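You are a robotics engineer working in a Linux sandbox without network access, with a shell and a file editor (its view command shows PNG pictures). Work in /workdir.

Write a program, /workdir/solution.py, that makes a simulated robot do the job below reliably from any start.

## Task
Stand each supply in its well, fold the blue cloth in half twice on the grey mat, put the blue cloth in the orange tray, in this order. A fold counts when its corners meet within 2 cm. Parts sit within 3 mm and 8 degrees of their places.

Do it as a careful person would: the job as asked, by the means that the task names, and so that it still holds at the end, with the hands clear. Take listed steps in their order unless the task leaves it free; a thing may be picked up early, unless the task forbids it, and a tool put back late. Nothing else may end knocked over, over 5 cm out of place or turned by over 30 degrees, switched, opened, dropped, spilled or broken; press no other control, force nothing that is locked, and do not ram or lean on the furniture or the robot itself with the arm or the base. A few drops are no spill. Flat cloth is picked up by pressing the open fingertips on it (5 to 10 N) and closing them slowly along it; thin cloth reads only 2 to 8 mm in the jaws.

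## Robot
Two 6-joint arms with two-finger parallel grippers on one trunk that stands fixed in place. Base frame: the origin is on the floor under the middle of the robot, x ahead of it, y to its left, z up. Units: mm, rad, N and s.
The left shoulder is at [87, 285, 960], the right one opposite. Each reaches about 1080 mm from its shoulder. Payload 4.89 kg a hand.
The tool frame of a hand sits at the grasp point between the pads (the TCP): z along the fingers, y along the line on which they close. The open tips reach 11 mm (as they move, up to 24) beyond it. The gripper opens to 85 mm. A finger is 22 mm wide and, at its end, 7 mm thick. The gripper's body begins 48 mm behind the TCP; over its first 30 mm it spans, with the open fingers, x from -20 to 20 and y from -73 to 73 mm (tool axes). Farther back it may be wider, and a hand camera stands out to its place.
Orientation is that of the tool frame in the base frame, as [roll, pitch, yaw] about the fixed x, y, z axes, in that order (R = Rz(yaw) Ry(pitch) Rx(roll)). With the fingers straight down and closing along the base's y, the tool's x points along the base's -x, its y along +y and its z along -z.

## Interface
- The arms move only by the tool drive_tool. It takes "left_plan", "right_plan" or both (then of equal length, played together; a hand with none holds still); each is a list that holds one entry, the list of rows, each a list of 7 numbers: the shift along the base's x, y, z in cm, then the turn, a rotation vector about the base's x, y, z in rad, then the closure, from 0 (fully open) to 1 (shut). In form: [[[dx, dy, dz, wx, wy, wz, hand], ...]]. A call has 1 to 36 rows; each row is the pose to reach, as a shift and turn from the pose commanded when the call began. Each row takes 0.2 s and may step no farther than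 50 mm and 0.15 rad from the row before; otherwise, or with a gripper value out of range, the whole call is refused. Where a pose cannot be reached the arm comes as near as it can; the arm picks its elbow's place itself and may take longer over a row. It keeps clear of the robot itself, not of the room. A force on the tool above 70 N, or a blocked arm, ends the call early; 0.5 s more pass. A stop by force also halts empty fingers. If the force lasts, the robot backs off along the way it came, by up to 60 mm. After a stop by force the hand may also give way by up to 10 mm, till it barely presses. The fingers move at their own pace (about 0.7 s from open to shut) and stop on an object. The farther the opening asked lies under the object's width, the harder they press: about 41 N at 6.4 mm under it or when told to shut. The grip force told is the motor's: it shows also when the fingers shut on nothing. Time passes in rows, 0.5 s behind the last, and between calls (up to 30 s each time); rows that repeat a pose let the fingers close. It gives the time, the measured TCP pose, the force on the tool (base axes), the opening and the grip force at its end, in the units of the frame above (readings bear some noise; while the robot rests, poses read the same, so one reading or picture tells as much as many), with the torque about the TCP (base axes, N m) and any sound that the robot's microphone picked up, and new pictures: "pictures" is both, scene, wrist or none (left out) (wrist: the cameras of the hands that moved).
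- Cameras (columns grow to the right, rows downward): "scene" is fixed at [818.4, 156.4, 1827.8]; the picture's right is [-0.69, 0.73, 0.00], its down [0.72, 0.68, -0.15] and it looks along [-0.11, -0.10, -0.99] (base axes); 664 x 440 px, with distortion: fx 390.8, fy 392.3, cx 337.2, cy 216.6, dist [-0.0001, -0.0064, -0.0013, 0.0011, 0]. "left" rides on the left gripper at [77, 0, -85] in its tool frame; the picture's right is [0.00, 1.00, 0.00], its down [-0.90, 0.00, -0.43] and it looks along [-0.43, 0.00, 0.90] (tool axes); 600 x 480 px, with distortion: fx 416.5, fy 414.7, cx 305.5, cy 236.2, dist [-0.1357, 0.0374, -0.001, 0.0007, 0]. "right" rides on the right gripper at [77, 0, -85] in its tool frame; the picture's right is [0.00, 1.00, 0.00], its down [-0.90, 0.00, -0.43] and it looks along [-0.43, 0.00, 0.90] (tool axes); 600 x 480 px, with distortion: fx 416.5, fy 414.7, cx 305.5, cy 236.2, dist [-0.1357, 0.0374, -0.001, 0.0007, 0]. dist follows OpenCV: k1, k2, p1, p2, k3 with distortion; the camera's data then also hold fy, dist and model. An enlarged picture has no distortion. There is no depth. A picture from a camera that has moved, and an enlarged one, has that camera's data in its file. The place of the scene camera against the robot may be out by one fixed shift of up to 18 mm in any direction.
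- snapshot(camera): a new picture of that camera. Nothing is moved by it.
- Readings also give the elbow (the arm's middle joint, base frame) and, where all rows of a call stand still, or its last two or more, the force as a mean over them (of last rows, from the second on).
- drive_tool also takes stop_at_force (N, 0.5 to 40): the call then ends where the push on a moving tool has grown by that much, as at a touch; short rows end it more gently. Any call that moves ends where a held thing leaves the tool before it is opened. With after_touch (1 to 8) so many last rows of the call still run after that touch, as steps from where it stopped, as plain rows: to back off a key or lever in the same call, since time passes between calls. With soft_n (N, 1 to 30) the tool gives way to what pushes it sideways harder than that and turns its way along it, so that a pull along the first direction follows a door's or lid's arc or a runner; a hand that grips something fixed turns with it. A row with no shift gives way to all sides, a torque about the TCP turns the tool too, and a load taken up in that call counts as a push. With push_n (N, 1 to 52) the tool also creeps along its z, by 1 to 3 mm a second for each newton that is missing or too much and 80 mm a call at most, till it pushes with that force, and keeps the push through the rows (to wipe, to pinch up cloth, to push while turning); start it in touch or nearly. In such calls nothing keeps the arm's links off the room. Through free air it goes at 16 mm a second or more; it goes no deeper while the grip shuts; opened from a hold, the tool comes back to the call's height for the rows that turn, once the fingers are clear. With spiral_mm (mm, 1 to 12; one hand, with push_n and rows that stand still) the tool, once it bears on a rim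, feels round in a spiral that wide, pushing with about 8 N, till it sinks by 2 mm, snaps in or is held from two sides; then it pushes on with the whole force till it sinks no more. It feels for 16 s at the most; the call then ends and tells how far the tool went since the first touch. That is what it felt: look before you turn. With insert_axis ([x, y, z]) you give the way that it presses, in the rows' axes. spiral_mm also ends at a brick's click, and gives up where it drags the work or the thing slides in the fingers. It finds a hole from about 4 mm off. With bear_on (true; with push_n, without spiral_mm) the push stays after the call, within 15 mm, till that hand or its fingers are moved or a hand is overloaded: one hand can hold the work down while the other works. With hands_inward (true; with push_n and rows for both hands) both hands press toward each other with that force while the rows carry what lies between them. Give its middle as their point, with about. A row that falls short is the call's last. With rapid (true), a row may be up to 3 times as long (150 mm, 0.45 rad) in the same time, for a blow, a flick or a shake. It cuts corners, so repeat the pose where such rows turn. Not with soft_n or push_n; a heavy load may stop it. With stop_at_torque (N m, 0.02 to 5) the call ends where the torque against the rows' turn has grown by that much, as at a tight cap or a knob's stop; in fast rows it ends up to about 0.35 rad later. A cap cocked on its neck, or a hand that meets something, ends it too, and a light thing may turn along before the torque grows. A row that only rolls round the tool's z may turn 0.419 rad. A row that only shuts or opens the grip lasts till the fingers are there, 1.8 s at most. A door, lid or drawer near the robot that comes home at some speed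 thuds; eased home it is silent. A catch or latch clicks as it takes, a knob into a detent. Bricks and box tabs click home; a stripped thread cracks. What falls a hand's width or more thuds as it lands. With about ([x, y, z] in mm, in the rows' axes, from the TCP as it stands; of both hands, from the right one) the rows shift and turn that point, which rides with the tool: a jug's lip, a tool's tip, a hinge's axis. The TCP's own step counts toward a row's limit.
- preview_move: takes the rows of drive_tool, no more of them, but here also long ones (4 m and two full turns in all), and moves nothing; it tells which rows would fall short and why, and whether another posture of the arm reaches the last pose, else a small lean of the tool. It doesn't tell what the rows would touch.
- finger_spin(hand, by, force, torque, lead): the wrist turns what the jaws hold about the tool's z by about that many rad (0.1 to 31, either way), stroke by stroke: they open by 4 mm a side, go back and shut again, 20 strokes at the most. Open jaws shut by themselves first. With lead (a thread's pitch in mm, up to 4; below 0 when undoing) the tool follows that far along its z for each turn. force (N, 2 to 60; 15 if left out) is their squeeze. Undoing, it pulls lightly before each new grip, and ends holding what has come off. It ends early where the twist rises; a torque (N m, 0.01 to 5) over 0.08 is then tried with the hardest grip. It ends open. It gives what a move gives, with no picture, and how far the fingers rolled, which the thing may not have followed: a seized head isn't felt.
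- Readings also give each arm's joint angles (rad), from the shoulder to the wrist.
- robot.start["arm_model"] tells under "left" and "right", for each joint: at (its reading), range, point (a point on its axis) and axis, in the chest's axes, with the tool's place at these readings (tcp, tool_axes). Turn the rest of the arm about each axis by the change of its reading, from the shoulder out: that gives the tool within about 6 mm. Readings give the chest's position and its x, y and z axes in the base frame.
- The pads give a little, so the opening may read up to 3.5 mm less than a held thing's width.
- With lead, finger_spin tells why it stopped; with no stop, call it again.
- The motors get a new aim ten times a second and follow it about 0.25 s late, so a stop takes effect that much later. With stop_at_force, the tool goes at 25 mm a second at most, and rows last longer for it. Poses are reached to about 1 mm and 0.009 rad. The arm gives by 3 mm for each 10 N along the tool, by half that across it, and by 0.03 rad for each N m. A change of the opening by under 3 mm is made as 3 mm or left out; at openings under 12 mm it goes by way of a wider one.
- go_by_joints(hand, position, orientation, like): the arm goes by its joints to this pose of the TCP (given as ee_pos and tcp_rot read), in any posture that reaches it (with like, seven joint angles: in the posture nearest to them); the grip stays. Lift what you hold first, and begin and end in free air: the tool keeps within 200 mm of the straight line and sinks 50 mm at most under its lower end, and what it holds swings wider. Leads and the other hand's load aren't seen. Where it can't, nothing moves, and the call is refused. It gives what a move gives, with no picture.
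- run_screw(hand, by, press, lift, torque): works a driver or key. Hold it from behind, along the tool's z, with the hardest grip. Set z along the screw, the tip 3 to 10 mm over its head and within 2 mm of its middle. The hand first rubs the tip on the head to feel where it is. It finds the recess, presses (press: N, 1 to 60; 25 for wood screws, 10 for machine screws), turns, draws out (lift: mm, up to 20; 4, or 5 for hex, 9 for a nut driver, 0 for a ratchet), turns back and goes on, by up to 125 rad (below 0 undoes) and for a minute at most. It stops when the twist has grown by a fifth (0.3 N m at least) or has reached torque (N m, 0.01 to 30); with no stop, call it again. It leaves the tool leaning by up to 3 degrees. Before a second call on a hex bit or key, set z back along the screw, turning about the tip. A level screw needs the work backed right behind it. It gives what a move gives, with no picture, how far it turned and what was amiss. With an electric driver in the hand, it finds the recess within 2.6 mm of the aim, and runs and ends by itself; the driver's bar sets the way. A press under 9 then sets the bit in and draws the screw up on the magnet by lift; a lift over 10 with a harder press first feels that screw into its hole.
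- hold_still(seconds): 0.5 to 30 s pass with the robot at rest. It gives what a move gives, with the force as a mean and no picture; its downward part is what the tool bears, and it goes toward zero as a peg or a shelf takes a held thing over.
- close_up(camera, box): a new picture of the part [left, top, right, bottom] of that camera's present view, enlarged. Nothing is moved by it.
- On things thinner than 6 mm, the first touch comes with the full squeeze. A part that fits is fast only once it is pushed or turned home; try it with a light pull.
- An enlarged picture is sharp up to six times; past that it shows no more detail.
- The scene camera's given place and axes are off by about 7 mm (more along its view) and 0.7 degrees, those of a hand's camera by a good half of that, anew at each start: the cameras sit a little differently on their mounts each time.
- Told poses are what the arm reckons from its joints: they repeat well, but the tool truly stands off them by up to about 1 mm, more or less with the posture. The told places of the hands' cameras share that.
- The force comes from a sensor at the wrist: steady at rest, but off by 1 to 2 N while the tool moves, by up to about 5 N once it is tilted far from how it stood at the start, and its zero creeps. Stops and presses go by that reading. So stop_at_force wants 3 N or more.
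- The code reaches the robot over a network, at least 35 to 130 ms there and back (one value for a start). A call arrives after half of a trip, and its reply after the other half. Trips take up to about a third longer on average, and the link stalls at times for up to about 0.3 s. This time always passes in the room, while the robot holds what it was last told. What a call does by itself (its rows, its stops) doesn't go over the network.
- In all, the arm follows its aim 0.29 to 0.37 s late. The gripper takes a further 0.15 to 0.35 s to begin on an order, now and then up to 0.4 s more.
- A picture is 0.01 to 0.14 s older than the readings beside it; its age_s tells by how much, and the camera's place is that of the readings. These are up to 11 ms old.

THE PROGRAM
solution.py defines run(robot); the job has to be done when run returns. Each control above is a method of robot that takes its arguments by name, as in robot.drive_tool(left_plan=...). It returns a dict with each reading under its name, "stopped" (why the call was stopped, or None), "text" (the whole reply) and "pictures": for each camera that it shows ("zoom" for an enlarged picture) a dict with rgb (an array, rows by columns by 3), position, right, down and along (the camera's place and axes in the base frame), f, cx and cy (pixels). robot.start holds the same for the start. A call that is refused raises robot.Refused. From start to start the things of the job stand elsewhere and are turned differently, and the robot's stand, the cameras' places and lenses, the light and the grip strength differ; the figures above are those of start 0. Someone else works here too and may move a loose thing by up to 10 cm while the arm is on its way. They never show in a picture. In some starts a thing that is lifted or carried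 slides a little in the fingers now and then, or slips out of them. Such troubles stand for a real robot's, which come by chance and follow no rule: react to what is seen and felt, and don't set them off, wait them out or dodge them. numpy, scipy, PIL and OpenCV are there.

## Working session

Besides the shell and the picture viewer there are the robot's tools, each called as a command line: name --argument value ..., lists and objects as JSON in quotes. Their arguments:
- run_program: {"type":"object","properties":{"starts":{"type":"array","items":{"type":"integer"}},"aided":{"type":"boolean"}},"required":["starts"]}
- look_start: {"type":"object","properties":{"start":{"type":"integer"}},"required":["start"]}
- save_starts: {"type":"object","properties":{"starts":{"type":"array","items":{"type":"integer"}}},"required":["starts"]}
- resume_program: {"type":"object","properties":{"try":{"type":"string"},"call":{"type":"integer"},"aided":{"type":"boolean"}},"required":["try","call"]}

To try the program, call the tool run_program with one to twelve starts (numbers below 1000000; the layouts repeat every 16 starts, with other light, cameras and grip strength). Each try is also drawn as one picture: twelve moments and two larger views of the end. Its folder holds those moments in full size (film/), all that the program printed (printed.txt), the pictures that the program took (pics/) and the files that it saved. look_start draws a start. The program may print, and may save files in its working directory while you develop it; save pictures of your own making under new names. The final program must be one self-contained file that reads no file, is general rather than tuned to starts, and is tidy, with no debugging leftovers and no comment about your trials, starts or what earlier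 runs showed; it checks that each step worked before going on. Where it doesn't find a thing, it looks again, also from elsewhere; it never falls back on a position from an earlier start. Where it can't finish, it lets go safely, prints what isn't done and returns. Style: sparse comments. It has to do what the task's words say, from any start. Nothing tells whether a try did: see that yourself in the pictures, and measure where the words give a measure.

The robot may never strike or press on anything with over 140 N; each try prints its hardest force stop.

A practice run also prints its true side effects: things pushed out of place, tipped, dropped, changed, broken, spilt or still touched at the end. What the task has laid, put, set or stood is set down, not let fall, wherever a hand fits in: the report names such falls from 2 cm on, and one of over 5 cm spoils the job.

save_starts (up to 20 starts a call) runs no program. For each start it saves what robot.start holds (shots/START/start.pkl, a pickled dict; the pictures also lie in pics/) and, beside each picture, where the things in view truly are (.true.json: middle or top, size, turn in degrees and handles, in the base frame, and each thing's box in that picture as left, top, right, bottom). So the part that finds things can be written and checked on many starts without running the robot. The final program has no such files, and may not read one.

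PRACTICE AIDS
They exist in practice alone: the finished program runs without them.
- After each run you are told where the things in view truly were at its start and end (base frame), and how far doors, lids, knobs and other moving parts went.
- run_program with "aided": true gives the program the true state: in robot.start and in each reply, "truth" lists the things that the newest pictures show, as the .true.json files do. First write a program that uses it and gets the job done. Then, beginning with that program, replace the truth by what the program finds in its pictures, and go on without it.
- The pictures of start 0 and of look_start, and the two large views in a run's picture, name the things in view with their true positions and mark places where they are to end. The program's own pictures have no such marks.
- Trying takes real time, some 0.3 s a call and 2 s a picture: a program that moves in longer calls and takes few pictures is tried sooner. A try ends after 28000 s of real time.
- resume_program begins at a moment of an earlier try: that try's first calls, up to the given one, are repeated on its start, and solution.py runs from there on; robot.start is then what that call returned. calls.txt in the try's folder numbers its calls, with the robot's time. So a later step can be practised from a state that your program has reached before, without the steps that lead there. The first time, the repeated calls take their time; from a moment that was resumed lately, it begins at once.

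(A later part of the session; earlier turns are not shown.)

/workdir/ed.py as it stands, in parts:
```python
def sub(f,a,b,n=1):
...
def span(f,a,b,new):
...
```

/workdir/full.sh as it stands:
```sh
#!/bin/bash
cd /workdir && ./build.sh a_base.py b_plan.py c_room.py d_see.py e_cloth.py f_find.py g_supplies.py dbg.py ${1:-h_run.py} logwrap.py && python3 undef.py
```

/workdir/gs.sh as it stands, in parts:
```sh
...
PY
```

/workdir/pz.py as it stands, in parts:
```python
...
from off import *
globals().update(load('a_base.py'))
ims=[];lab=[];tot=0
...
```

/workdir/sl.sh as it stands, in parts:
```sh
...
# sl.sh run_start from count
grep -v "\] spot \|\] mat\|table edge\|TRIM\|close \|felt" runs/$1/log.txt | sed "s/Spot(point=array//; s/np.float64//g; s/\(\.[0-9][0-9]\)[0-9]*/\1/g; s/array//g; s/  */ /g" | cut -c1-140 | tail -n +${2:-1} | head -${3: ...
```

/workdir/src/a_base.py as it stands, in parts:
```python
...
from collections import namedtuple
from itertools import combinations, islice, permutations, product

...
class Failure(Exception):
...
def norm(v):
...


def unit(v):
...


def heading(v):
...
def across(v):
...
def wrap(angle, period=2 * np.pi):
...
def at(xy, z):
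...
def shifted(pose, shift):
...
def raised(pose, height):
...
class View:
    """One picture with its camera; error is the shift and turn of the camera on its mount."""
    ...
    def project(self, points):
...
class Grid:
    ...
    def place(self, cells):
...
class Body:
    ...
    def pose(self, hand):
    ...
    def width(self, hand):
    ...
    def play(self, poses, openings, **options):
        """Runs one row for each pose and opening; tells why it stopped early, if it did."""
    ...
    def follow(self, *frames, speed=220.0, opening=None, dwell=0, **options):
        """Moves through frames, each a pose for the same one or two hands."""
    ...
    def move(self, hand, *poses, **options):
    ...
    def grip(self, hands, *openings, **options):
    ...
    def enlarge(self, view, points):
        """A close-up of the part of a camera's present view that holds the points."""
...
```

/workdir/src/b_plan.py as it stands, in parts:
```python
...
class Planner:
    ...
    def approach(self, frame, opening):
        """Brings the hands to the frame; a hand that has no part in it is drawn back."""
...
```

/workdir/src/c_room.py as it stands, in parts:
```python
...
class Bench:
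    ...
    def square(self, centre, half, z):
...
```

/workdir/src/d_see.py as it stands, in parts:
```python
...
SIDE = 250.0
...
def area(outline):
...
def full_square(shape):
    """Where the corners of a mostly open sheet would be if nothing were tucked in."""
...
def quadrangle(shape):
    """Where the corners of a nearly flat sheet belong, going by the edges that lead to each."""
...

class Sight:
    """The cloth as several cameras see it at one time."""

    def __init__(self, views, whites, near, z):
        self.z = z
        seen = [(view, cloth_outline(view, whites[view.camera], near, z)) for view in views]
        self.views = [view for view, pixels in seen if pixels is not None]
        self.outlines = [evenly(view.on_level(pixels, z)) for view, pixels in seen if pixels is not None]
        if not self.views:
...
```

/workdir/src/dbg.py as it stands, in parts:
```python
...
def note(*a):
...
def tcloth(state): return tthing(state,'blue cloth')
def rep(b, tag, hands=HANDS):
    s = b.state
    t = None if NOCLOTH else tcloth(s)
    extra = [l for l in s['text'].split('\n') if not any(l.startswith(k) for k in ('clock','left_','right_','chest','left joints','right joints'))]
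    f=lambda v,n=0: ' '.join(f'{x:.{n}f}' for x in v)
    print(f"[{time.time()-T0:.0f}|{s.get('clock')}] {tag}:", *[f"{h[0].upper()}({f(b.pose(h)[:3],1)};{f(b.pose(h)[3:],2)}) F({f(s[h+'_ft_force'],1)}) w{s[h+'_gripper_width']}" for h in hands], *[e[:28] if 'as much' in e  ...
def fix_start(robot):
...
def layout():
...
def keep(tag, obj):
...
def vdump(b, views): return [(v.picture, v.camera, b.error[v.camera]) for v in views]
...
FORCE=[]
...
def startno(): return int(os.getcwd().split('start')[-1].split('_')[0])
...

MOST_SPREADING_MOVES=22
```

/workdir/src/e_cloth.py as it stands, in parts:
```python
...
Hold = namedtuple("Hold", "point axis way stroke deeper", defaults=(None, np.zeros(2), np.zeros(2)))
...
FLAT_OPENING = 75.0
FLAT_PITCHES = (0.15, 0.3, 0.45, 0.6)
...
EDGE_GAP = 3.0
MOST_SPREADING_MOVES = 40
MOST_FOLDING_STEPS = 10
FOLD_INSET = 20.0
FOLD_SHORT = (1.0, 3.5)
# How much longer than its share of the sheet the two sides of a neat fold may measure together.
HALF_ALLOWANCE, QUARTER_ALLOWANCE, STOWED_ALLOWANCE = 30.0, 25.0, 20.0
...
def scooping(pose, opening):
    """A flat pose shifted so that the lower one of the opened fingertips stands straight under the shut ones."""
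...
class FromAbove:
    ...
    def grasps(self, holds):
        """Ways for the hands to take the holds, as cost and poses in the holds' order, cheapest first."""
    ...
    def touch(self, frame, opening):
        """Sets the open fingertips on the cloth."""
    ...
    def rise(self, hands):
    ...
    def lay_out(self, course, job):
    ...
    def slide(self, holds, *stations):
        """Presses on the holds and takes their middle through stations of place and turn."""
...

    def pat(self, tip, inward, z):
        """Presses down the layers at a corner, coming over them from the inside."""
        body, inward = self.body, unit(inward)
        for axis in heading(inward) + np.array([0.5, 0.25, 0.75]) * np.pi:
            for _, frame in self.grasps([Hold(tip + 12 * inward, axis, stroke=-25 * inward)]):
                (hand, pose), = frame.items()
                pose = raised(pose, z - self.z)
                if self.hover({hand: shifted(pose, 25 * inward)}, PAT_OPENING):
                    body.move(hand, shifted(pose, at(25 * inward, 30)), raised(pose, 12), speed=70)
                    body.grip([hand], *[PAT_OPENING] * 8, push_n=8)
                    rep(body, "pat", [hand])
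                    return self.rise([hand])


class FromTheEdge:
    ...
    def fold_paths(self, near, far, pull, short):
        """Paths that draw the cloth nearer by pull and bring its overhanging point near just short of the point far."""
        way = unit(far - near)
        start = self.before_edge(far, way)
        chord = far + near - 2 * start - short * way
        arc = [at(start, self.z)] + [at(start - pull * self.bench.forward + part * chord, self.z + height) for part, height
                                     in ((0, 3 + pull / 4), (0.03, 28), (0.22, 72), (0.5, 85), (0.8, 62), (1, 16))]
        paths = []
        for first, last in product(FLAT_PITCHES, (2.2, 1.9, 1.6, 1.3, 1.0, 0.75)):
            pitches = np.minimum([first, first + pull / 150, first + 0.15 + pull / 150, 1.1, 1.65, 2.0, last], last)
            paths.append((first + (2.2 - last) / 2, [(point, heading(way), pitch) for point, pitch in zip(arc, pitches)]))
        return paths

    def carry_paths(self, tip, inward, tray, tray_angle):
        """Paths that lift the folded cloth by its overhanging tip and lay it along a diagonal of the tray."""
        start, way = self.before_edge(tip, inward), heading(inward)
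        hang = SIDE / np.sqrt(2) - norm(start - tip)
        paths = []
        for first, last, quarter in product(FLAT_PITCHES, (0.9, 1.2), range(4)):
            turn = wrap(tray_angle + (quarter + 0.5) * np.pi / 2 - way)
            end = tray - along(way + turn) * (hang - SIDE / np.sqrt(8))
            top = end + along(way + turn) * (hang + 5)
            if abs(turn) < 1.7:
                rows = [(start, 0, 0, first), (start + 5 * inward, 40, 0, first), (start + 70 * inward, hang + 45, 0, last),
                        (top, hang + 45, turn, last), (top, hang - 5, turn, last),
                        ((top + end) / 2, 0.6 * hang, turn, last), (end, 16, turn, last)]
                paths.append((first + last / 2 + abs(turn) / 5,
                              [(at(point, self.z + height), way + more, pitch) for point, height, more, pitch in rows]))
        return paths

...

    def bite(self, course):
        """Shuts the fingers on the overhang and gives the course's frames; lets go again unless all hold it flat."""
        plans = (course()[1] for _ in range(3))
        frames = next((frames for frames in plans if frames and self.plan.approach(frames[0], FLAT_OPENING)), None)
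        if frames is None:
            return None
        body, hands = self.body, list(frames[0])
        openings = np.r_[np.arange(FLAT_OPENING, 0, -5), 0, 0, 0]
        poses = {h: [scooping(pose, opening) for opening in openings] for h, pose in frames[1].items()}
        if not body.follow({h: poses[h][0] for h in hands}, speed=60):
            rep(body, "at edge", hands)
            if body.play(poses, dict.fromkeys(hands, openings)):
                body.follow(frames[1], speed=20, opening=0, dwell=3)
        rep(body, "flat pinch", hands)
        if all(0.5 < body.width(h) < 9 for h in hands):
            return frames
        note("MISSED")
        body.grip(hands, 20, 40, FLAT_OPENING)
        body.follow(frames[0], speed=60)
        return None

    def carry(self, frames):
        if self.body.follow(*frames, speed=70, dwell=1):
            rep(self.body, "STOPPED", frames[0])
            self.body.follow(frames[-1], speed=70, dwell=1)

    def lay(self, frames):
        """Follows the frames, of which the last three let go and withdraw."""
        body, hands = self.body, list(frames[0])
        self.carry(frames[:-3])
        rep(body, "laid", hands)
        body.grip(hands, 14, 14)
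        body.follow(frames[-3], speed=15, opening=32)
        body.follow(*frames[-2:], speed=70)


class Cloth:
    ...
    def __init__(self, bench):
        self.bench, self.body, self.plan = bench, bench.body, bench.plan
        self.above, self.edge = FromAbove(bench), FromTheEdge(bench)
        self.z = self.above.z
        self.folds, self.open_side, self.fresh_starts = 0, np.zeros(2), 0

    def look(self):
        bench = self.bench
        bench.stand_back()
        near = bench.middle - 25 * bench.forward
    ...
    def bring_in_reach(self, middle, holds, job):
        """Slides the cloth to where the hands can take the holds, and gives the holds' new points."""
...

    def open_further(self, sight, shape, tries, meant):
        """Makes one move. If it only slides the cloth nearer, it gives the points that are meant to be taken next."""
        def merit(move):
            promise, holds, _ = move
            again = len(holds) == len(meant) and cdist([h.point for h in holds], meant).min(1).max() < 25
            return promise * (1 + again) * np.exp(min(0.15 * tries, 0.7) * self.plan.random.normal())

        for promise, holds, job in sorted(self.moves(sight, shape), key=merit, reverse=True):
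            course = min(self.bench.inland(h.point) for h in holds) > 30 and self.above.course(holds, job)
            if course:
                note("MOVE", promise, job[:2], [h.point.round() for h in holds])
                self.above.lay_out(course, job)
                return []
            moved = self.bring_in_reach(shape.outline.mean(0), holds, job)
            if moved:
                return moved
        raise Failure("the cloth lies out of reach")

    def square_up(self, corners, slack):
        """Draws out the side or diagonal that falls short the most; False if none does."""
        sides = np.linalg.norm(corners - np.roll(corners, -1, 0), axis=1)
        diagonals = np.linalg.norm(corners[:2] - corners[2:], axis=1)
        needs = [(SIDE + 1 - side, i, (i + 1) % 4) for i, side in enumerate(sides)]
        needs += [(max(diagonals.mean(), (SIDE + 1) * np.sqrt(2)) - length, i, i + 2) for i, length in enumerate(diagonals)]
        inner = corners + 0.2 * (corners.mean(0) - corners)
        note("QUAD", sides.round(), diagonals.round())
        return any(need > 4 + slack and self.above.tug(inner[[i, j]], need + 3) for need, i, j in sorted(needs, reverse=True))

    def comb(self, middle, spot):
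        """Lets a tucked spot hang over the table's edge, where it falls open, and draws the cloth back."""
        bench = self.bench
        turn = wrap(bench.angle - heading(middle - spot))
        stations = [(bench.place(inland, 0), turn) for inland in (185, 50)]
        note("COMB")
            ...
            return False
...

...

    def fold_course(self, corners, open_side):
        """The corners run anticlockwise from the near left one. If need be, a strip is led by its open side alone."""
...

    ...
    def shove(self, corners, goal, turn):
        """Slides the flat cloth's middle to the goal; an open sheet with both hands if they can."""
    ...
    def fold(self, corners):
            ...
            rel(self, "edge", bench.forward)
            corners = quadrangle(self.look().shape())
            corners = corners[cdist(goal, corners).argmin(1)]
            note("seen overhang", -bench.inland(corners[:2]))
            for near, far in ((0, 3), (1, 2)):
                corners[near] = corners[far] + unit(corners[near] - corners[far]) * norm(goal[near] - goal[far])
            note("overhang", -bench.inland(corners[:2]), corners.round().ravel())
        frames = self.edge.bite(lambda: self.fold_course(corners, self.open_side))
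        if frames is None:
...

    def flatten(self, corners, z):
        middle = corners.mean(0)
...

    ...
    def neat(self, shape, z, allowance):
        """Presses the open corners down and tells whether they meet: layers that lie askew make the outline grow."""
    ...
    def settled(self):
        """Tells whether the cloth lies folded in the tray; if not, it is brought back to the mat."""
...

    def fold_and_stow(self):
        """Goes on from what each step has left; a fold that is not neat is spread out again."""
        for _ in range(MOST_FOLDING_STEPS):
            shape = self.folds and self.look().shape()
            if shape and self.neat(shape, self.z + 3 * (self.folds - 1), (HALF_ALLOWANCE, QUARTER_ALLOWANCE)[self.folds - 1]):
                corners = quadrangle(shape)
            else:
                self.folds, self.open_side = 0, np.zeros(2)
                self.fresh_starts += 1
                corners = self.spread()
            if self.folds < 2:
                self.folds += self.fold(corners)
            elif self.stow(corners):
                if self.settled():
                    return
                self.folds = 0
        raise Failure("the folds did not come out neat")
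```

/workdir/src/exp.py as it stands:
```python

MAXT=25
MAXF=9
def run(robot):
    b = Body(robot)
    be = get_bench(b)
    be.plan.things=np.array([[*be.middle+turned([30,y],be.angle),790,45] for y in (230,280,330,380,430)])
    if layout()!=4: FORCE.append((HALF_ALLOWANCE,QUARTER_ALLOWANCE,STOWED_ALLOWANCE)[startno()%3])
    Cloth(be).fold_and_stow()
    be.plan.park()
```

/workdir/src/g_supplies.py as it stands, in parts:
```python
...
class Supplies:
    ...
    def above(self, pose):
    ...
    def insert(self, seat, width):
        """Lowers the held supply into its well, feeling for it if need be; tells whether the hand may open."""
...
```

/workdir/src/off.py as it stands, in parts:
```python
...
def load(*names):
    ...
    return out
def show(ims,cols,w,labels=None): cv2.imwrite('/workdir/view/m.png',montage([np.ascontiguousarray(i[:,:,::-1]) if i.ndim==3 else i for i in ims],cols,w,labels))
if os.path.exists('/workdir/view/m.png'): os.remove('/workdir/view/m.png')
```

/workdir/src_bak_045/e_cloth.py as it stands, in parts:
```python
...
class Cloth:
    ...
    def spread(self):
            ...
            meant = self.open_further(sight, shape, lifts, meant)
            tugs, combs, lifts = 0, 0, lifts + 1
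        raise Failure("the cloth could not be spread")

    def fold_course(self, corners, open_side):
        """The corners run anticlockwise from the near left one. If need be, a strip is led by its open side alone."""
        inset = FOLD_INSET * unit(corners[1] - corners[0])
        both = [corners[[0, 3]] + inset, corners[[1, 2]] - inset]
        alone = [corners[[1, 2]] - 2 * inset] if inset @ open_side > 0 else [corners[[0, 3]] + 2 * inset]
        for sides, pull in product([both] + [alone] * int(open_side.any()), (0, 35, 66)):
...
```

```bash
cd /workdir && cat ed.py && sed -n '/SEEN k24/,/SEEN k25/p' runs/046_start100/log.txt | sed 's/array//g; s/np.float64//g; s/  */ /g' | cut -c1-290; sed -n 1,140p src/c_room.py | grep -n "def \|^class " ; sed -n '/def stand_back/,$p' src/c_room.py; awk '$2>140 && $2<157' runs/044_start10/calls.txt; awk '$2>113 && $2<125' runs/044_start10/calls.txt
```

```text
def sub(f,a,b,n=1):
    s=open('/workdir/src/'+f).read(); assert a in s,(f,a); open('/workdir/src/'+f,'w').write(s.replace(a,b,n))
def span(f,a,b,new):
    s=open('/workdir/src/'+f).read(); i=s.index(a); j=s.index(b,i+1) if b else len(s); open('/workdir/src/'+f,'w').write(s[:i]+new+s[j:])
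[1089] SEEN k24 [ 554. -552.] [247. 216.] 0.53 676 -448 743|591 -586 743|542 -662 743|428 -463 741 open 0.53 gaps 162 229 248 90 252 204
[1089] corners (([ 675., -449., 744.]), -2.52, (2.37)) (([ 428., -464., 743.]), -0.65, (2.1)) (([ 541., -663., 745.]), 2.22, (1.66)) (([ 588., -586., 747.]), 1.83, (1.33)) (([ 614., -544., 785.]), 2.2, (0.52))
[1090] plan (250.0, 250.0) 1.13 [('right', ([ 655.79, -462.67, 743.9 , 0.63, 0. , 0. ])), ('left', ([ 460.12, -487.85, 748.4 , -0.65, 0.36, -0.27]))] [('left', ([ 554.3 , -357.48, 755.4 , -1.57, -0. , -0.45])), ('right', ([ 688.5 , -491.98, 750.9 , -0. , 0. , 0. ]))]
[1090] MOVE 4.96 (250.0, 250.0) [([ 656., -463.]), ([ 447., -478.])]
[1162|458.3] pinch: R(655.4 -462.7 743.4;0.63 0.00 -0.00) F(-1.3 1.3 7.6) w3.2 L(464.7 -490.2 748.7;-0.64 0.37 -0.27) F(0.3 -0.4 10.1) w3.2 ('678 -450 743|591 -586 743|516 -665 743|431 -465 743', 0.44, 773.0)
[1169|459.4] lifted: R(655.1 -462.8 753.4;0.63 0.00 -0.00) F(0.1 0.2 0.4) w2.9 L(463.5 -489.2 755.8;-0.64 0.36 -0.27) F(0.8 -0.1 0.1) w1.9 ('674 -449 750|591 -586 743|516 -665 743|430 -466 742', 0.45, 775.0)
[1200|465.3] up: R(477.8 -659.5 1003.0;0.00 0.00 0.01) F(0.0 0.6 0.4) w2.9 L(384.9 -567.4 1004.2;-1.58 0.13 -0.71) F(-0.5 -0.6 0.3) w1.9 ('502 -659 999|464 -715 815|401 -533 785|376 -537 980', 0.17, 1015.0)
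[1221|469.9] taut: L(356.3 -538.7 1004.5;-1.57 -0.00 -0.62) F(-1.3 -0.8 0.1) w0.0 R(506.0 -687.8 1002.7;0.00 0.00 0.01) F(0.3 0.1 0.2) w2.9 stopped in row 20 (right han ('527 -687 997|469 -780 826|495 -692 743|544 -719 811', 0.12, 1015.0)
[1221] extra 7.65
[1245|475.6] down: R(694.1 -497.4 751.6;-0.01 -0.00 -0.01) F(0.0 0.4 0.7) w2.9 L(548.6 -352.2 756.3;-1.57 -0.00 -0.46) F(-1.4 -1.2 1.0) w0.0 ('717 -499 747|603 -691 743|513 -707 743|490 -611 751', 0.41, 771.0)
[1262] SEEN k25 [ 605. -604.] [292. 150.] 0.39 715 -498 743|603 -691 743|513 -707 743|489 -611 751 open 0.42 gaps 223 99 253 91 291 139
9:def balanced(rgb, white):
15:def blobs(mask, least=1):
22:def find_mat(view, z):
44:def mat_edges(view, middle, angle, z, search):
74:def adjust(views, mat, height_doubt):
83:    def unpack(x):
88:    def misses(x):
104:class Bench:
107:    def __init__(self, body):
123:    def table(self):
127:    def forward(self):
130:    def inland(self, points):
134:    def place(self, inland, aside):
137:    def square(self, centre, half, z):
140:    def shade(self, balls, points):
    def stand_back(self):
        if not self.plan.travel(self.posts, FULL_OPENING):
            raise Failure("the arms cannot get clear")

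    def look_down(self, target, distance, above=0.0):
        """A picture from as straight above the target as a hand can get."""
        body = self.body
        hands = sorted(HANDS, key=lambda h: norm(target - body.arm[h].base))
        for slant, hand, swing in product((0.0, 0.15, 0.3, 0.45), hands, (0, 0.4, -0.4, 0.8, -0.8, 1.6, -1.6)):
            pose = self.plan.camera_pose(hand, target, heading(target - body.arm[hand].base) + swing, slant, distance, above)
            if self.plan.approach({hand: pose}, FULL_OPENING):
                body.grip([hand], FULL_OPENING)
                return body.look(hand)
        raise Failure("no hand can look closely")

    def calibrate(self):
        """Views the mat from several sides and corrects the cameras by it."""
        body, plan = self.body, self.plan
        self.stand_back()
        self.watch = [self.scene] + [body.look(h) for h in HANDS]
        views = [body.enlarge(self.scene, self.square(self.middle - 20 * self.forward, (220, 195), self.z))] + self.watch[1:]
        if QUICK: return self.refit(views, 0.5)
        self.refit(views, 40.0)
        height_doubt = 0.01 if self.feel_height() else 40.0
        self.stand_back()
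        for hand in HANDS:
            for swings in ((1.9, 1.6, 1.3, 1.0, 0.7, 0.4), (-1.9, -1.6, -1.3, -1.0, -0.7, -0.4)):
                for swing, slant in product(swings, (0.35, 0.2, 0.5)):
                    target = at(self.middle - 40 * along(self.angle), self.z)
                    pose = plan.camera_pose(hand, target, self.posts[hand][3] + swing, slant, 400, 0.05)
                    balls = plan.clear(hand, pose)
                    other = body.arm[OTHER[hand]].balls(body.aim[OTHER[hand]])
                    if balls is not None and gap(balls, other) > 40 and plan.travel({hand: pose}):
                        body.grip([hand], FULL_OPENING)
                        views.append(body.look(hand))
                        break
            self.stand_back()
        self.refit(views, height_doubt)

    def feel_height(self):
        """Touches the mat where it is bare."""
        body, grid = self.body, Grid(self.middle, 170, 5.0, self.angle)
        colours = self.scene.sample(at(grid.points, self.z)) / self.white["scene"]
        room = grid.step * ndimage.distance_transform_edt(np.pad(abs(np.log(colours + 0.01)).max(-1) < 0.35, 1))[1:-1, 1:-1]
        merit = np.minimum(room, 50) - self.inland(grid.points) / 20
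        point = at(grid.points[np.unravel_index(merit.argmax(), merit.shape)], self.z)
        hand = min(HANDS, key=lambda h: norm(point - body.arm[h].base))
        pose = make_pose(point, heading(point - body.arm[hand].base))
        if not self.plan.approach({hand: raised(pose, 130)}, 0):
            return False
        body.move(hand, raised(pose, 16), speed=120, dwell=1)
        touched = body.move(hand, raised(pose, -16), speed=8, stop_at_force=4)
        rep(body, "felt", [hand])
        if touched:
            self.z = body.pose(hand)[2]
        body.move(hand, raised(pose, 130))
        return bool(touched)

    def refit(self, views, height_doubt):
        mat, errors, miss = adjust(views, np.r_[self.middle, self.z, self.angle, MAT_HALF], height_doubt)
        note("mat", mat, miss, errors)
        if miss > 1.0:
            raise Failure("the cameras do not agree on the mat")
        self.middle, self.z, self.angle = mat[:2], mat[2], mat[3]
        self.plan.table = self.table
        self.plan.front = self.table_edge(View(views[0].picture, "scene", errors["scene"]))
        self.body.error.update(errors)
        self.scene = View(self.scene.picture, "scene", errors["scene"])
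        self.white = {view.camera: self.mat_colour(view) for view in views}

    def table_edge(self, view):
        """The inward normal of the table's near edge, and its offset."""
        out = np.arange(MAT_HALF[0] + 8, MAT_HALF[0] + 120, 0.5)
        points = at([[self.middle + turned([-x, y], self.angle) for x in out] for y in range(-150, 151, 5)], self.table)
        fall = -ndimage.gaussian_filter1d(np.median(view.sample(points).mean(-1), 0), 2.0, order=1)
        note("table edge", out[fall.argmax()])
        return np.r_[self.forward, self.middle @ self.forward - out[fall.argmax()]]

    def mat_colour(self, view):
        points = at(Grid(self.middle, 150, 6.0, self.angle).points, self.z)
        return np.median(view.sample(points)[view.shows(points)], 0)

76 145.4 s drive_tool
77 146.9 s drive_tool
78 155.0 s drive_tool
56 113.4 s drive_tool
57 115.1 s drive_tool
58 118.2 s drive_tool
59 119.2 s drive_tool
60 119.3 s close_up
61 119.4 s close_up
62 119.5 s close_up
63 119.7 s snapshot
```

```bash
cd /workdir && cat > /tmp/e1.py <<'EOF'
import sys; sys.path.insert(0,'/workdir')
from ed import *
E='e_cloth.py'
sub(E,'''MOST_SPREADING_MOVES = 40
MOST_FOLDING_STEPS = 10
FOLD_INSET = 20.0
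FOLD_SHORT = (1.0, 3.5)
''','''MOST_LOOKS = 120
FOLD_INSET = 20.0
FOLD_SHORT = (3.5, 7.0)
FOLD_ARC = ((0.03, 28), (0.22, 72), (0.6, 97), (0.81, 60), (1, 16))
# The least that the jaws read on one, two and four layers.
LEAST_THICKNESS = (0.5, 1.9, 3.0)
''')
span(E,'        chord = far + near - 2 * start - short * way','    def carry_paths','''        paths = []
        for first, last in product(FLAT_PITCHES, (2.2, 1.9, 1.6, 1.3, 1.0, 0.75)):
            chord = far + near - 2 * start - (short + 8 * (1.6 - last)) * way
            arc = [at(start, self.z)] + [at(start - pull * self.bench.forward + part * chord, self.z + height)
                                         for part, height in ((0, 3 + pull / 4), *FOLD_ARC)]
            pitches = np.minimum([first, first + pull / 150, first + 0.15 + pull / 150, 1.1, 1.65, 2.0, last], last)
            paths.append((first + (2.2 - last) / 2, [(point, heading(way), pitch) for point, pitch in zip(arc, pitches)]))
        return paths

''')
span(E,'    def bite(self, course):','    def carry(self','''    def bite(self, course, folds):
        """Shuts the fingers on the overhang and gives the course's frames; lets go again unless all hold it flat."""
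        plans = (course()[1] for _ in range(3))
        frames = next((frames for frames in plans if frames and self.plan.approach(frames[0], FLAT_OPENING)), None)
        if frames is None:
            return None
        body, hands = self.body, list(frames[0])
        openings = np.r_[np.arange(FLAT_OPENING, 0, -5), 0, 0, 0]
        poses = {h: [scooping(pose, opening) for opening in openings] for h, pose in frames[1].items()}
        if not body.follow({h: poses[h][0] for h in hands}, speed=60):
            rep(body, "at edge", hands)
            if body.play(poses, dict.fromkeys(hands, openings)):
                body.follow(frames[1], speed=20, opening=0, dwell=3)
        rep(body, "flat pinch", hands)
        if all(LEAST_THICKNESS[folds] < body.width(h) < 9 for h in hands):
            return frames
        note("MISSED")
        body.grip(hands, 20, 40, FLAT_OPENING)
        body.follow(frames[0], speed=60)
        return None

''')
sub(E,'''        rep(body, "laid", hands)
''','''        rep(body, "laid", hands)
        keep("laid", (vdump(body, [body.look(h) for h in hands]), self.bench.white, np.mean([p[:2] for p in frames[-4].values()], 0), self.z, tcloth(body.state), {h: body.pose(h) for h in hands}))
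''')
sub(E,'''    def pat(self, tip, inward, z):''','''    def brush(self, tip, inward):
        """Strokes outward over a corner, which lays back a tip that is turned up."""
        stroke = -65 * unit(inward)
        for _, frame in self.grasps([Hold(tip, heading(inward), stroke=stroke)]):
            (hand, pose), = frame.items()
            if self.touch({hand: shifted(pose, -stroke)}, 0):
                self.body.move(hand, raised(pose, 2), speed=40)
                rep(self.body, "brushed", [hand])
                return self.rise([hand])

    def pat(self, tip, inward, z):''')
sub(E,'''        self.folds, self.open_side, self.fresh_starts = 0, np.zeros(2), 0

    def look(self):
        bench = self.bench
''','''        self.folds, self.open_side = 0, np.zeros(2)
        self.looks, self.fresh_starts = 0, 0

    def look(self):
        bench = self.bench
        self.looks += 1
        if self.looks > MOST_LOOKS:
            raise Failure("the cloth would not come to lie flat and neat")
''')
span(E,'    def open_further(self','    def square_up','''    def open_further(self, sight, tries):
        """Lifts the cloth and lays it out once. Till that has been tried twice, the best holds are slid into reach."""
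        def merit(move):
            promise, holds, _ = move
            again = len(holds) == len(meant) and cdist([h.point for h in holds], meant).min(1).max() < 35
            return promise * (1 + 2 * again) * np.exp(min(0.15 * tries, 0.7) * self.plan.random.normal())

        meant = []
        for slides in count():
            shape = sight.shape()
            moves = sorted(self.moves(sight, shape), key=merit, reverse=True)
            as_they_lie = [(move, False) for move in moves if slides > 1 and move[0] > moves[0][0] / 5 ** (slides - 1)]
            for (promise, holds, job), may_slide in as_they_lie + [(move, True) for move in moves]:
                course = min(self.bench.inland(h.point) for h in holds) > 30 and self.above.course(holds, job)
                if course:
                    note("MOVE", promise, job[:2], [h.point.round() for h in holds])
                    return self.above.lay_out(course, job)
                meant = may_slide and self.bring_in_reach(shape.outline.mean(0), holds, job)
                if meant:
                    break
            else:
                raise Failure("the cloth lies out of reach")
            sight = self.look()

''')
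span(E,'    def comb(self','    def fold_course','''    def comb(self, middle, way):
        """Lets the corner on that side hang over the table's edge, where it falls open, and draws the cloth back.

        Gives the turn that this has made.
        """
        bench = self.bench
        turn = wrap(bench.angle + np.pi - way)
        note("COMB")
        if not self.above.slide([Hold(middle, way - np.pi / 2)], *[(bench.place(inland, 0), turn) for inland in (185, 50)]):
            return 0.0
        for inland, axis in product((125, 90, 50), (np.pi / 2, 1.0, -1.0)):
            if self.above.slide([Hold(bench.place(inland, 0), bench.angle + axis)], (bench.place(inland + 140, 0), 0.0)):
                break
        return turn

    def smooth(self, least_share):
        """Combs, brushes and tugs a sheet that is open enough. Gives the last sight, and whether it lies flat and square."""
        tugs, brushes, combed, tugged = 0, 0, [], False
        while True:
            sight = self.look()
            shape = sight.shape()
            share = area(shape.outline) / SIDE ** 2
            if share < min(least_share + 0.065 * tugs, 0.76):
                return sight, False
            corners = quadrangle(shape)
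            middle, spots = corners.mean(0), np.vstack([corners, full_square(shape)])
            missing = cdist(spots, shape.outline).min(1) + np.minimum(self.bench.inland(spots), 0) - np.repeat([14, 24], 4)
            tucked = missing[:8 if tugged else 4].max() > 0
            ways = [heading(spot - middle) for spot in spots]
            combings = np.array([sum(abs(wrap(way - old)) < 0.7 for old in combed) for way in ways])
            turned_up = corners[(missing[:4] > 0) & (combings[:4] > brushes)]
            note("blunt", missing.round(), combings, share)
            if len(turned_up):
                self.above.brush(turned_up[0], middle - turned_up[0])
                brushes += 1
            elif tucked and share > 0.76 and len(combed) < (2 if share < 0.84 else 5):
                way = ways[(missing - 30 * combings).argmax()]
                turn = self.comb(middle, way)
                combed, tugged = [old + turn for old in combed + [way]], False
            elif tugs < 6 + len(combed) and self.square_up(corners, min(tugs, 5) / 2):
                tugs, tugged = tugs + 1, True
            else:
                return sight, share > 0.97 and not tucked

    def spread(self):
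        """Opens the cloth till it lies flat and square, and gives its corners."""
        for lifts in count():
            sight, flat = self.smooth(0.76 - 0.065 * min(lifts, 2))
            if flat:
                return quadrangle(sight.shape())
            self.open_further(sight, lifts)

''')
span(E,'        frames = self.edge.bite(lambda: self.fold_course','    def flatten','''        pleated = self.folds == 0 and norm(corners[1] - corners[0]) < SIDE - 18
        frames = not pleated and self.edge.bite(lambda: self.fold_course(corners, self.open_side), self.folds)
        if not frames:
            self.shove(corners, corners.mean(0) + 60 * bench.forward, 0.0)
            return False
        shifts = dict(zip(frames[0], self.corrections(corners, frames[1].values())))
        self.edge.lay(frames[2:4] + [{h: shifted(frame[h], shifts[h]) for h in frame} for frame in frames[4:]])
        self.open_side = unit(self.open_side + bench.forward)
        return True

    def corrections(self, corners, poses):
        """Looks at the cloth in the jaws: how far from the planned place each hand has to lay its corner."""
        bench, axes = self.bench, np.array([self.bench.forward, across(self.bench.forward)])
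        view = self.body.enlarge(bench.scene, bench.square(corners.mean(0), 160, self.z))
        keep("held", (vdump(self.body, [view]), bench.white, corners.mean(0), self.z, tcloth(self.body.state), (corners, axes, list(poses))))
        outline = Sight([view], bench.white, corners.mean(0), self.z + 2 * self.folds).outlines[0]
        errors = corner_errors(outline @ axes.T, corners @ axes.T)
        shifts = errors[[3, 2]] + errors[:2] * [1, -1]
        shifts = shifts[cdist([pose[:2] for pose in poses], corners[:2]).argmin(1)]
        shifts[:, 1] = shifts[:, 1].mean()
        note("CORR", errors.round(1).ravel(), shifts.round(1).ravel())
        return np.clip(shifts, -10, 10) @ axes

''')
sub(E,'''        corners = quadrangle(self.look().shape())
        note("tip", tip, corners[(corners @ way).argmin()], way)
        frames = self.edge.bite(lambda: self.edge.course(self.edge.carry_paths(tip, way, *tray)))
''','''        frames = self.edge.bite(lambda: self.edge.course(self.edge.carry_paths(tip, way, *tray)), self.folds)
''')
span(E,'    def fold_and_stow',None,'''    def fold_and_stow(self):
        """Goes on from what each step has left; a fold that is not neat is spread out again."""
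        misses = 0
        while True:
            shape = self.folds and misses < 3 and self.look().shape()
            if shape and self.neat(shape, self.z + 3 * (self.folds - 1), (HALF_ALLOWANCE, QUARTER_ALLOWANCE)[self.folds - 1]):
                corners = quadrangle(shape)
            else:
                self.folds, self.open_side, misses = 0, np.zeros(2), 0
                self.fresh_starts += 1
                corners = self.spread()
            if not (self.fold if self.folds < 2 else self.stow)(corners):
                misses += 1
            elif self.folds < 2:
                self.folds, misses = self.folds + 1, 0
            elif self.settled():
                return
            else:
                self.folds = 0
''')
sub('a_base.py','from itertools import combinations, islice','from itertools import combinations, count, islice')
sub('d_see.py','''class Sight:''','''def corner_errors(outline, corners):
    """How far the hems next to the corners lie from where these are taken to be; the sheet lies along the axes."""
    errors = np.zeros((4, 2))
    for i, axis in product(range(4), range(2)):
        signs = np.sign(corners[i] - corners.mean(0))
        out = (outline - corners[i]) * signs
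        hem = out[(abs(out[:, axis]) < 14) & (out[:, 1 - axis] > (-60, -35)[axis]), axis]
        if len(hem) > 15:
            errors[i, axis] = signs[axis] * np.percentile(hem, 75)
    return errors


class Sight:''')
sub('dbg.py','MOST_SPREADING_MOVES=22','MOST_LOOKS=40')
EOF
python3 /tmp/e1.py; grep -n "\bcount\b" src/{a_base,b_plan,c_room,d_see,e_cloth,f_find,g_supplies}.py | cut -c1-150
```

```text
src/a_base.py:7:from itertools import combinations, count, islice, permutations, product
src/a_base.py:148:        count = int(2 * half / step) + 1
src/a_base.py:149:        self.points = self.place(np.stack(np.meshgrid(np.arange(count), np.arange(count)), -1))
src/a_base.py:247:        count = len(next(iter(poses.values())))
src/a_base.py:248:        for first in range(0, count, 36):
src/a_base.py:249:            last = min(first + 36, count)
src/a_base.py:276:            count = max(1, int(np.ceil(5 * seconds)))
src/a_base.py:278:                poses[hand] += [frame[hand] - step * k / count for k in reversed(range(count))]
src/b_plan.py:60:        for count in (1, 14):
src/b_plan.py:62:                found += islice(source, count)
src/b_plan.py:84:        count = int(max(norm((end[h] - start[h]) * POSE_SCALE) for h in HANDS) / 35) + 2
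src/b_plan.py:86:        for part in np.arange(count, 0, -1) / count:
src/c_room.py:17:    count, labels, stats, _ = cv2.connectedComponentsWithStats(mask.astype(np.uint8))
src/c_room.py:18:    order = sorted(range(1, count), key=lambda i: -stats[i, cv2.CC_STAT_AREA])
src/e_cloth.py:385:        outline, count = shape.outline, len(shape.outline)
src/e_cloth.py:390:        spots += [(0.06, i, self.plan.random.uniform(-np.pi, np.pi)) for i in self.plan.random.integers(count, size=3)]
src/e_cloth.py:393:            before, point, after = outline[(i + np.array([-30, 0, 30])) % count]
src/e_cloth.py:396:            way = (end - start) % count
src/e_cloth.py:424:        for slides in count():
src/e_cloth.py:496:        for lifts in count():
src/f_find.py:93:    points, total, count = at(grid.points, z), 0, 0
src/f_find.py:101:        total, count = total + ndimage.maximum_filter(mask, int(8 / grid.step)), count + view.shows(points)
src/f_find.py:102:    return total / np.maximum(count, 1)
src/g_supplies.py:103:        count = 4 if supply.half_length else 24
src/g_supplies.py:104:        for k in range(count):
src/g_supplies.py:106:            yaw = spot.angle + 2 * np.pi * k / count
```

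```bash
cd /workdir && grep -h "\] tip" runs/04[56]_*/log.txt | sed 's/  */ /g' | awk '{print $3,$4,$5,$6,$7,$8}' | paste -s -d';' | cut -c1-1400; cat > /tmp/e2.py <<'EOF'
import sys; sys.path.insert(0,'/workdir')
from ed import *
E='e_cloth.py'
sub('a_base.py','combinations, count, islice','combinations, islice')
sub(E,'''        meant = []
        for slides in count():
''','''        meant, slides = [], 0
        while True:
''')
sub(E,'''                raise Failure("the cloth lies out of reach")
            sight = self.look()
''','''                raise Failure("the cloth lies out of reach")
            sight, slides = self.look(), slides + 1
''')
sub(E,'''        for lifts in count():
            sight, flat = self.smooth(0.76 - 0.065 * min(lifts, 2))
            if flat:
                return quadrangle(sight.shape())
            self.open_further(sight, lifts)
''','''        lifts = 0
        while True:
            sight, flat = self.smooth(0.76 - 0.065 * min(lifts, 2))
            if flat:
                return quadrangle(sight.shape())
            self.open_further(sight, lifts)
            lifts += 1
''')
sub(E,'''        frames = self.edge.bite(lambda: self.edge.course(self.edge.carry_paths(tip, way, *tray)), self.folds)
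''','''        if norm(self.look().shape().centre - goal) > 12:
            note("MISSED slide")
            return False
        frames = self.edge.bite(lambda: self.edge.course(self.edge.carry_paths(tip, way, *tray)), self.folds)
''')
sub('exp.py','''    if layout()!=4: FORCE.append((HALF_ALLOWANCE,QUARTER_ALLOWANCE,STOWED_ALLOWANCE)[startno()%3])
''','')
EOF
python3 /tmp/e2.py && ./full.sh exp.py && grep -n "frames\[" src/e_cloth.py | cut -c1-150 | tail -14; grep -n "poses\[1:-3" src/e_cloth.py
```

```text
[620.377 -48.307] [620.675 -46.399] [ 1.;[570.053 -99.414] [569.063 -95.16 ] [;[ 570.552 -104.938] [ 568.724 -106.777];[ 569.925 -103.698] [ 569.745 -104.085];[570.524 1.53 ] [575.424 9.673] [;[569.091 43.79 ] [567.404 41.434] [1.;[570.466 5.78 ] [570.565 4.131] [;[620.572 -45.652] [619.214 -43.665] [ 1.;[ 570.496 -100.353] [ 568.189 -101.62;[569.515 -93.611] [564.806 -95.224] [ 1.;[570.622 49.518] [570.583 52.21 ] [1.;[620.7 0.469] [623.627 1.403] [ 1.;[ 435.88 -371.033] [ 436.684 -373.537];[ 435.295 -372.72 ] [ 434.891;[570.732 -52.159] [569.038 -52.174] [1. 0.007];[621.278 -10.07 ] [622.209 -9.78 ];[ 569.821 -105.209] [ 567.816 -112.585];[569.312 50.019] [564.907 49.596] [ 1.;[570.68 -55.718] [570.164 -50.38 ] [1.;[570.55 -52.226] [571.402 -56.037] [1. 0.007];[570.595 48.397] [568.299 45.891] [1. 0.003];[ 467.491 -338.212] [ 467.423 -332.126]
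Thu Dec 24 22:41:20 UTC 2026
undefined: set()
333:                body.follow(frames[1], speed=20, opening=0, dwell=3)
339:        body.follow(frames[0], speed=60)
344:            rep(self.body, "STOPPED", frames[0])
345:            self.body.follow(frames[-1], speed=70, dwell=1)
349:        body, hands = self.body, list(frames[0])
350:        self.carry(frames[:-3])
352:        keep("laid", (vdump(body, [body.look(h) for h in hands]), self.bench.white, np.mean([p[:2] for p in frames[-4].values()], 0), self.z, tclo
354:        body.follow(frames[-3], speed=15, opening=32)
355:        body.follow(*frames[-2:], speed=70)
561:        shifts = dict(zip(frames[0], self.corrections(corners, frames[1].values())))
562:        self.edge.lay(frames[2:4] + [{h: shifted(frame[h], shifts[h]) for h in frame} for frame in frames[4:]])
618:        self.edge.carry(frames[2:5])
619:        self.open_side = unit(next(iter(frames[-1].values()))[:2] - tray[0])
622:        self.edge.lay([{h: shifted(pose, shift) for h, pose in frame.items()} for frame in frames[4:]])
310:            lists = [[(cost, poses, [self.body.arm[h].balls(pose) for pose in poses[1:-3:2]])
```

resume_program --try "044_start10" --call 59 --aided true

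```text
start 10: the program ran to its end; ended at 375 s after 141 calls; force stops 0; side effects: none; picture: runs/047_start10/film.png
truly, at the start (base frame, mm): glue stick middle [764.0, 356.0, 784.0], turned 42.0 degrees; small alcohol bottle middle [638.0, 215.0, 792.0], turned 168.0 degrees; grease pot middle [759.0, 126.0, 768.0], turned -16.0 degrees; dust brush middle [695.0, 297.0, 779.0], turned -116.0 degrees; scouring block middle [721.0, 222.0, 770.0], turned -77.0 degrees; blue cloth middle [815.0, -89.0, 758.0], its own corners [[831.0, 24.0, 743.0], [843.0, -72.0, 743.0], [884.0, -160.0, 743.0], [717.0, -87.0, 743.0]], 33% lying open; grey mat top [815.0, -100.0, 742.0], turned -90.0 degrees; care tray top [800.0, -420.0, 744.0], turned -90.0 degrees; orange tray middle [800.0, -420.0, 751.0], turned -90.0 degrees
truly, at the end (base frame, mm): glue stick middle [764.0, 356.0, 784.0], turned 42.0 degrees; small alcohol bottle middle [638.0, 215.0, 792.0], turned 168.0 degrees; grease pot middle [759.0, 126.0, 768.0], turned -16.0 degrees; dust brush middle [695.0, 297.0, 779.0], turned -116.0 degrees; scouring block middle [721.0, 222.0, 770.0], turned -77.0 degrees; blue cloth middle [793.0, -423.0, 748.0], its own corners [[736.0, -478.0, 754.0], [727.0, -478.0, 745.0], [725.0, -482.0, 747.0], [733.0, -479.0, 749.0]], 27% lying open; grey mat top [815.0, -100.0, 742.0], turned -90.0 degrees; care tray top [800.0, -420.0, 744.0], turned -90.0 degrees; orange tray middle [800.0, -420.0, 751.0], turned -90.0 degrees
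```

```bash
cd /workdir; ./gs.sh 047; python3 fr.py 047 -v; grep "overhang\|CORR\|flat pinch" runs/047_start10/log.txt | sed 's/  */ /g' | cut -c1-260; cat > hv.py <<'EOF'
import sys,glob,pickle; sys.path.insert(0,'/workdir/src'); from off import *; globals().update(load('a_base.py','b_plan.py','c_room.py','d_see.py'))
cols,W=int(sys.argv[1]),int(sys.argv[2]); ims=[]
for pat in sys.argv[3:]:
  for f in sorted(glob.glob('runs/'+pat)):
    d=pickle.load(open(f,'rb'))
    for x in d[0]:
        v=View(*x); im=v.rgb.copy()
        if d[4]:
            for p in v.project(np.array(d[4]['own_corners'])): cv2.circle(im,tuple(np.int32(p.round())),2,(255,0,0),-1)
        cv2.putText(im,f[5:-4],(4,16),0,0.5,(255,255,0))
        im=cv2.resize(im,(W,int(W*im.shape[0]/im.shape[1]))); c=np.zeros((int(W*.8),W,3),np.uint8); c[:im.shape[0]]=im[:len(c)]; ims.append(c)
while len(ims)%cols: ims.append(ims[0]*0)
cv2.imwrite('view/m.png',np.vstack([np.hstack(ims[i:i+cols]) for i in range(0,len(ims),cols)])[...,::-1])
EOF
python3 hv.py 3 600 '047_start10/k*held*' '047_start10/k00*laid*'
```

```text
10: t w1.6/2.0 F1:10 P1:10 (13. 5.5 0.96) w2.3/2.3 F2:12 P2:12 (7. 3.4 0.96) w4.9 F2:13 P2:14 (5.7 3.5 0.96)
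run start fold hand leanF leanA bite res lat dragF dragA over side
F 1 usual 2
[[47 10  1  0  0  0 18  1  2  0  0  2  0]
 [47 10  1  1 -3  2 14 13 -1  3  1 10 -2]]
 med [-1.7  1.1 15.8  6.9  0.8  1.5  0.5  6.  -1. ] 
 sd  [1.5 1.1 1.9 6.  1.4 1.5 0.5 4.  1. ]
F 2 usual 1
[[47 10  2  0  0 -2 10  9 -2  0  0 -4  2]]
 med [-0.3 -2.2  9.6  9.  -1.5 -0.5  0.  -3.5  2.5] 
 sd  [0. 0. 0. 0. 0. 0. 0. 0. 0.]
[302] seen overhang [ 9.905 11.366]
[302] overhang [15.522 16.325] [ 584. 24. 583. -227. 834. -227. 836. 30.]
[322|170.4] flat pinch: L(597.7 5.2 743.7;-1.55 1.42 0.03) F(0.0 -0.9 -0.3) w1.6 R(593.9 -207.0 744.8;-1.42 1.09 0.28) F(1.0 0.8 -1.2) w2.0 ('836 29 743|832 -226 743|580 -227 752|580 22 747', 1.0, 752.0)
[323] CORR [-0.3 -1.7 -3. -2.1 0.5 -1.1 -0.2 -1.5] [-0.5 0.6 -2.5 0.6]
[476] seen overhang [14.161 16.924]
[476] overhang [13.258 17.453] [ 586. -39. 582. -162. 837. -165. 841. -43.]
[493|249.1] flat pinch: L(594.6 -58.7 744.6;-1.77 1.39 -0.32) F(0.6 0.1 -0.3) w2.3 R(593.1 -142.2 744.4;1.84 1.04 0.53) F(0.4 0.9 -1.3) w2.3 ('585 -36 746|839 -50 743|841 -41 745|585 -35 747', 0.52, 757.0)
[495] CORR [-3.4 2.9 0.2 -1.3 0.7 -5.2 -0.9 0.9] [-4.3 -2.9 0.9 -2.9]
[681|330.4] flat pinch: R(597.3 -99.8 744.8;-1.58 1.42 -0.01) F(0.3 0.7 -2.4) w4.9 ('573 -97 750|576 -91 747|568 -94 749|573 -97 749', 0.27, 759.0)
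```

View /workdir/view/m.png

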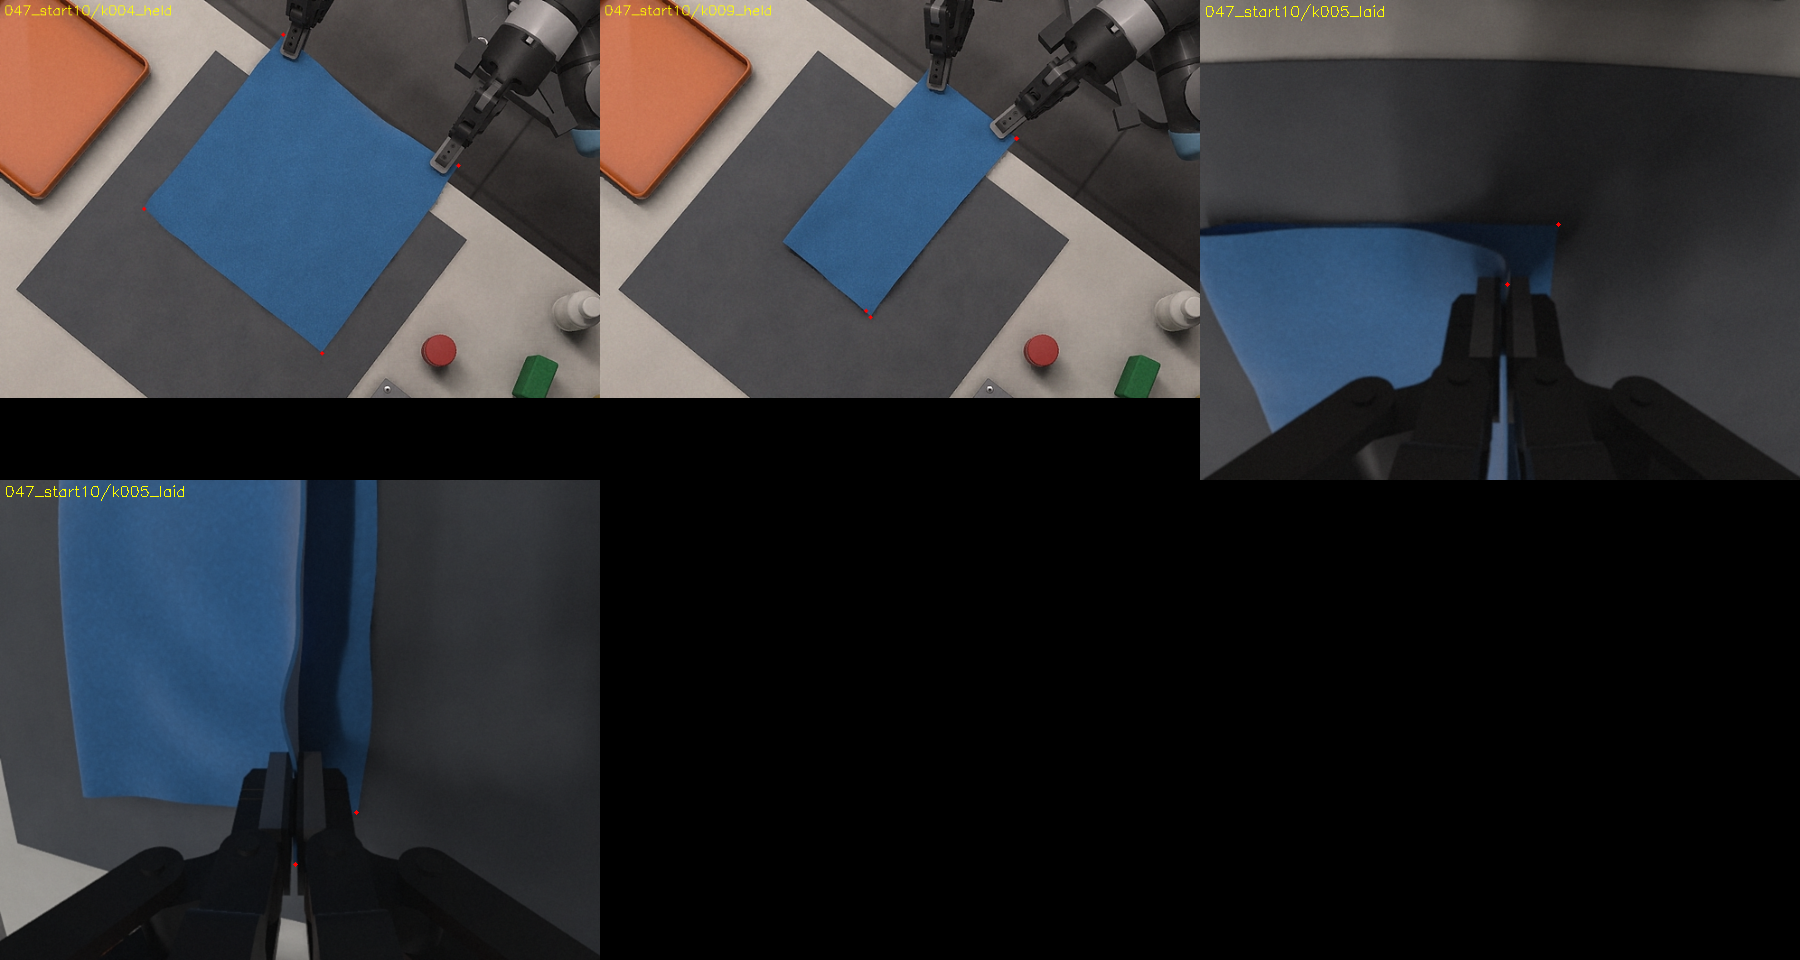

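```bash
cd /workdir && python3 - <<'EOF'
from ed import *
sub('e_cloth.py','''        view = self.body.enlarge(bench.scene, bench.square(corners.mean(0), 160, self.z))
''','''        view = self.body.enlarge(bench.scene, at(1.2 * corners - 0.2 * corners.mean(0), self.z))
''')
EOF
./full.sh && tail -5 solution.py
```

```text
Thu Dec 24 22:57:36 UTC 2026
undefined: set()
        _run(robot)
    except Exception:
        traceback.print_exc(file=sys.stdout); traceback.print_exc(file=keep)
    finally:
        sys.stdout = keep
```

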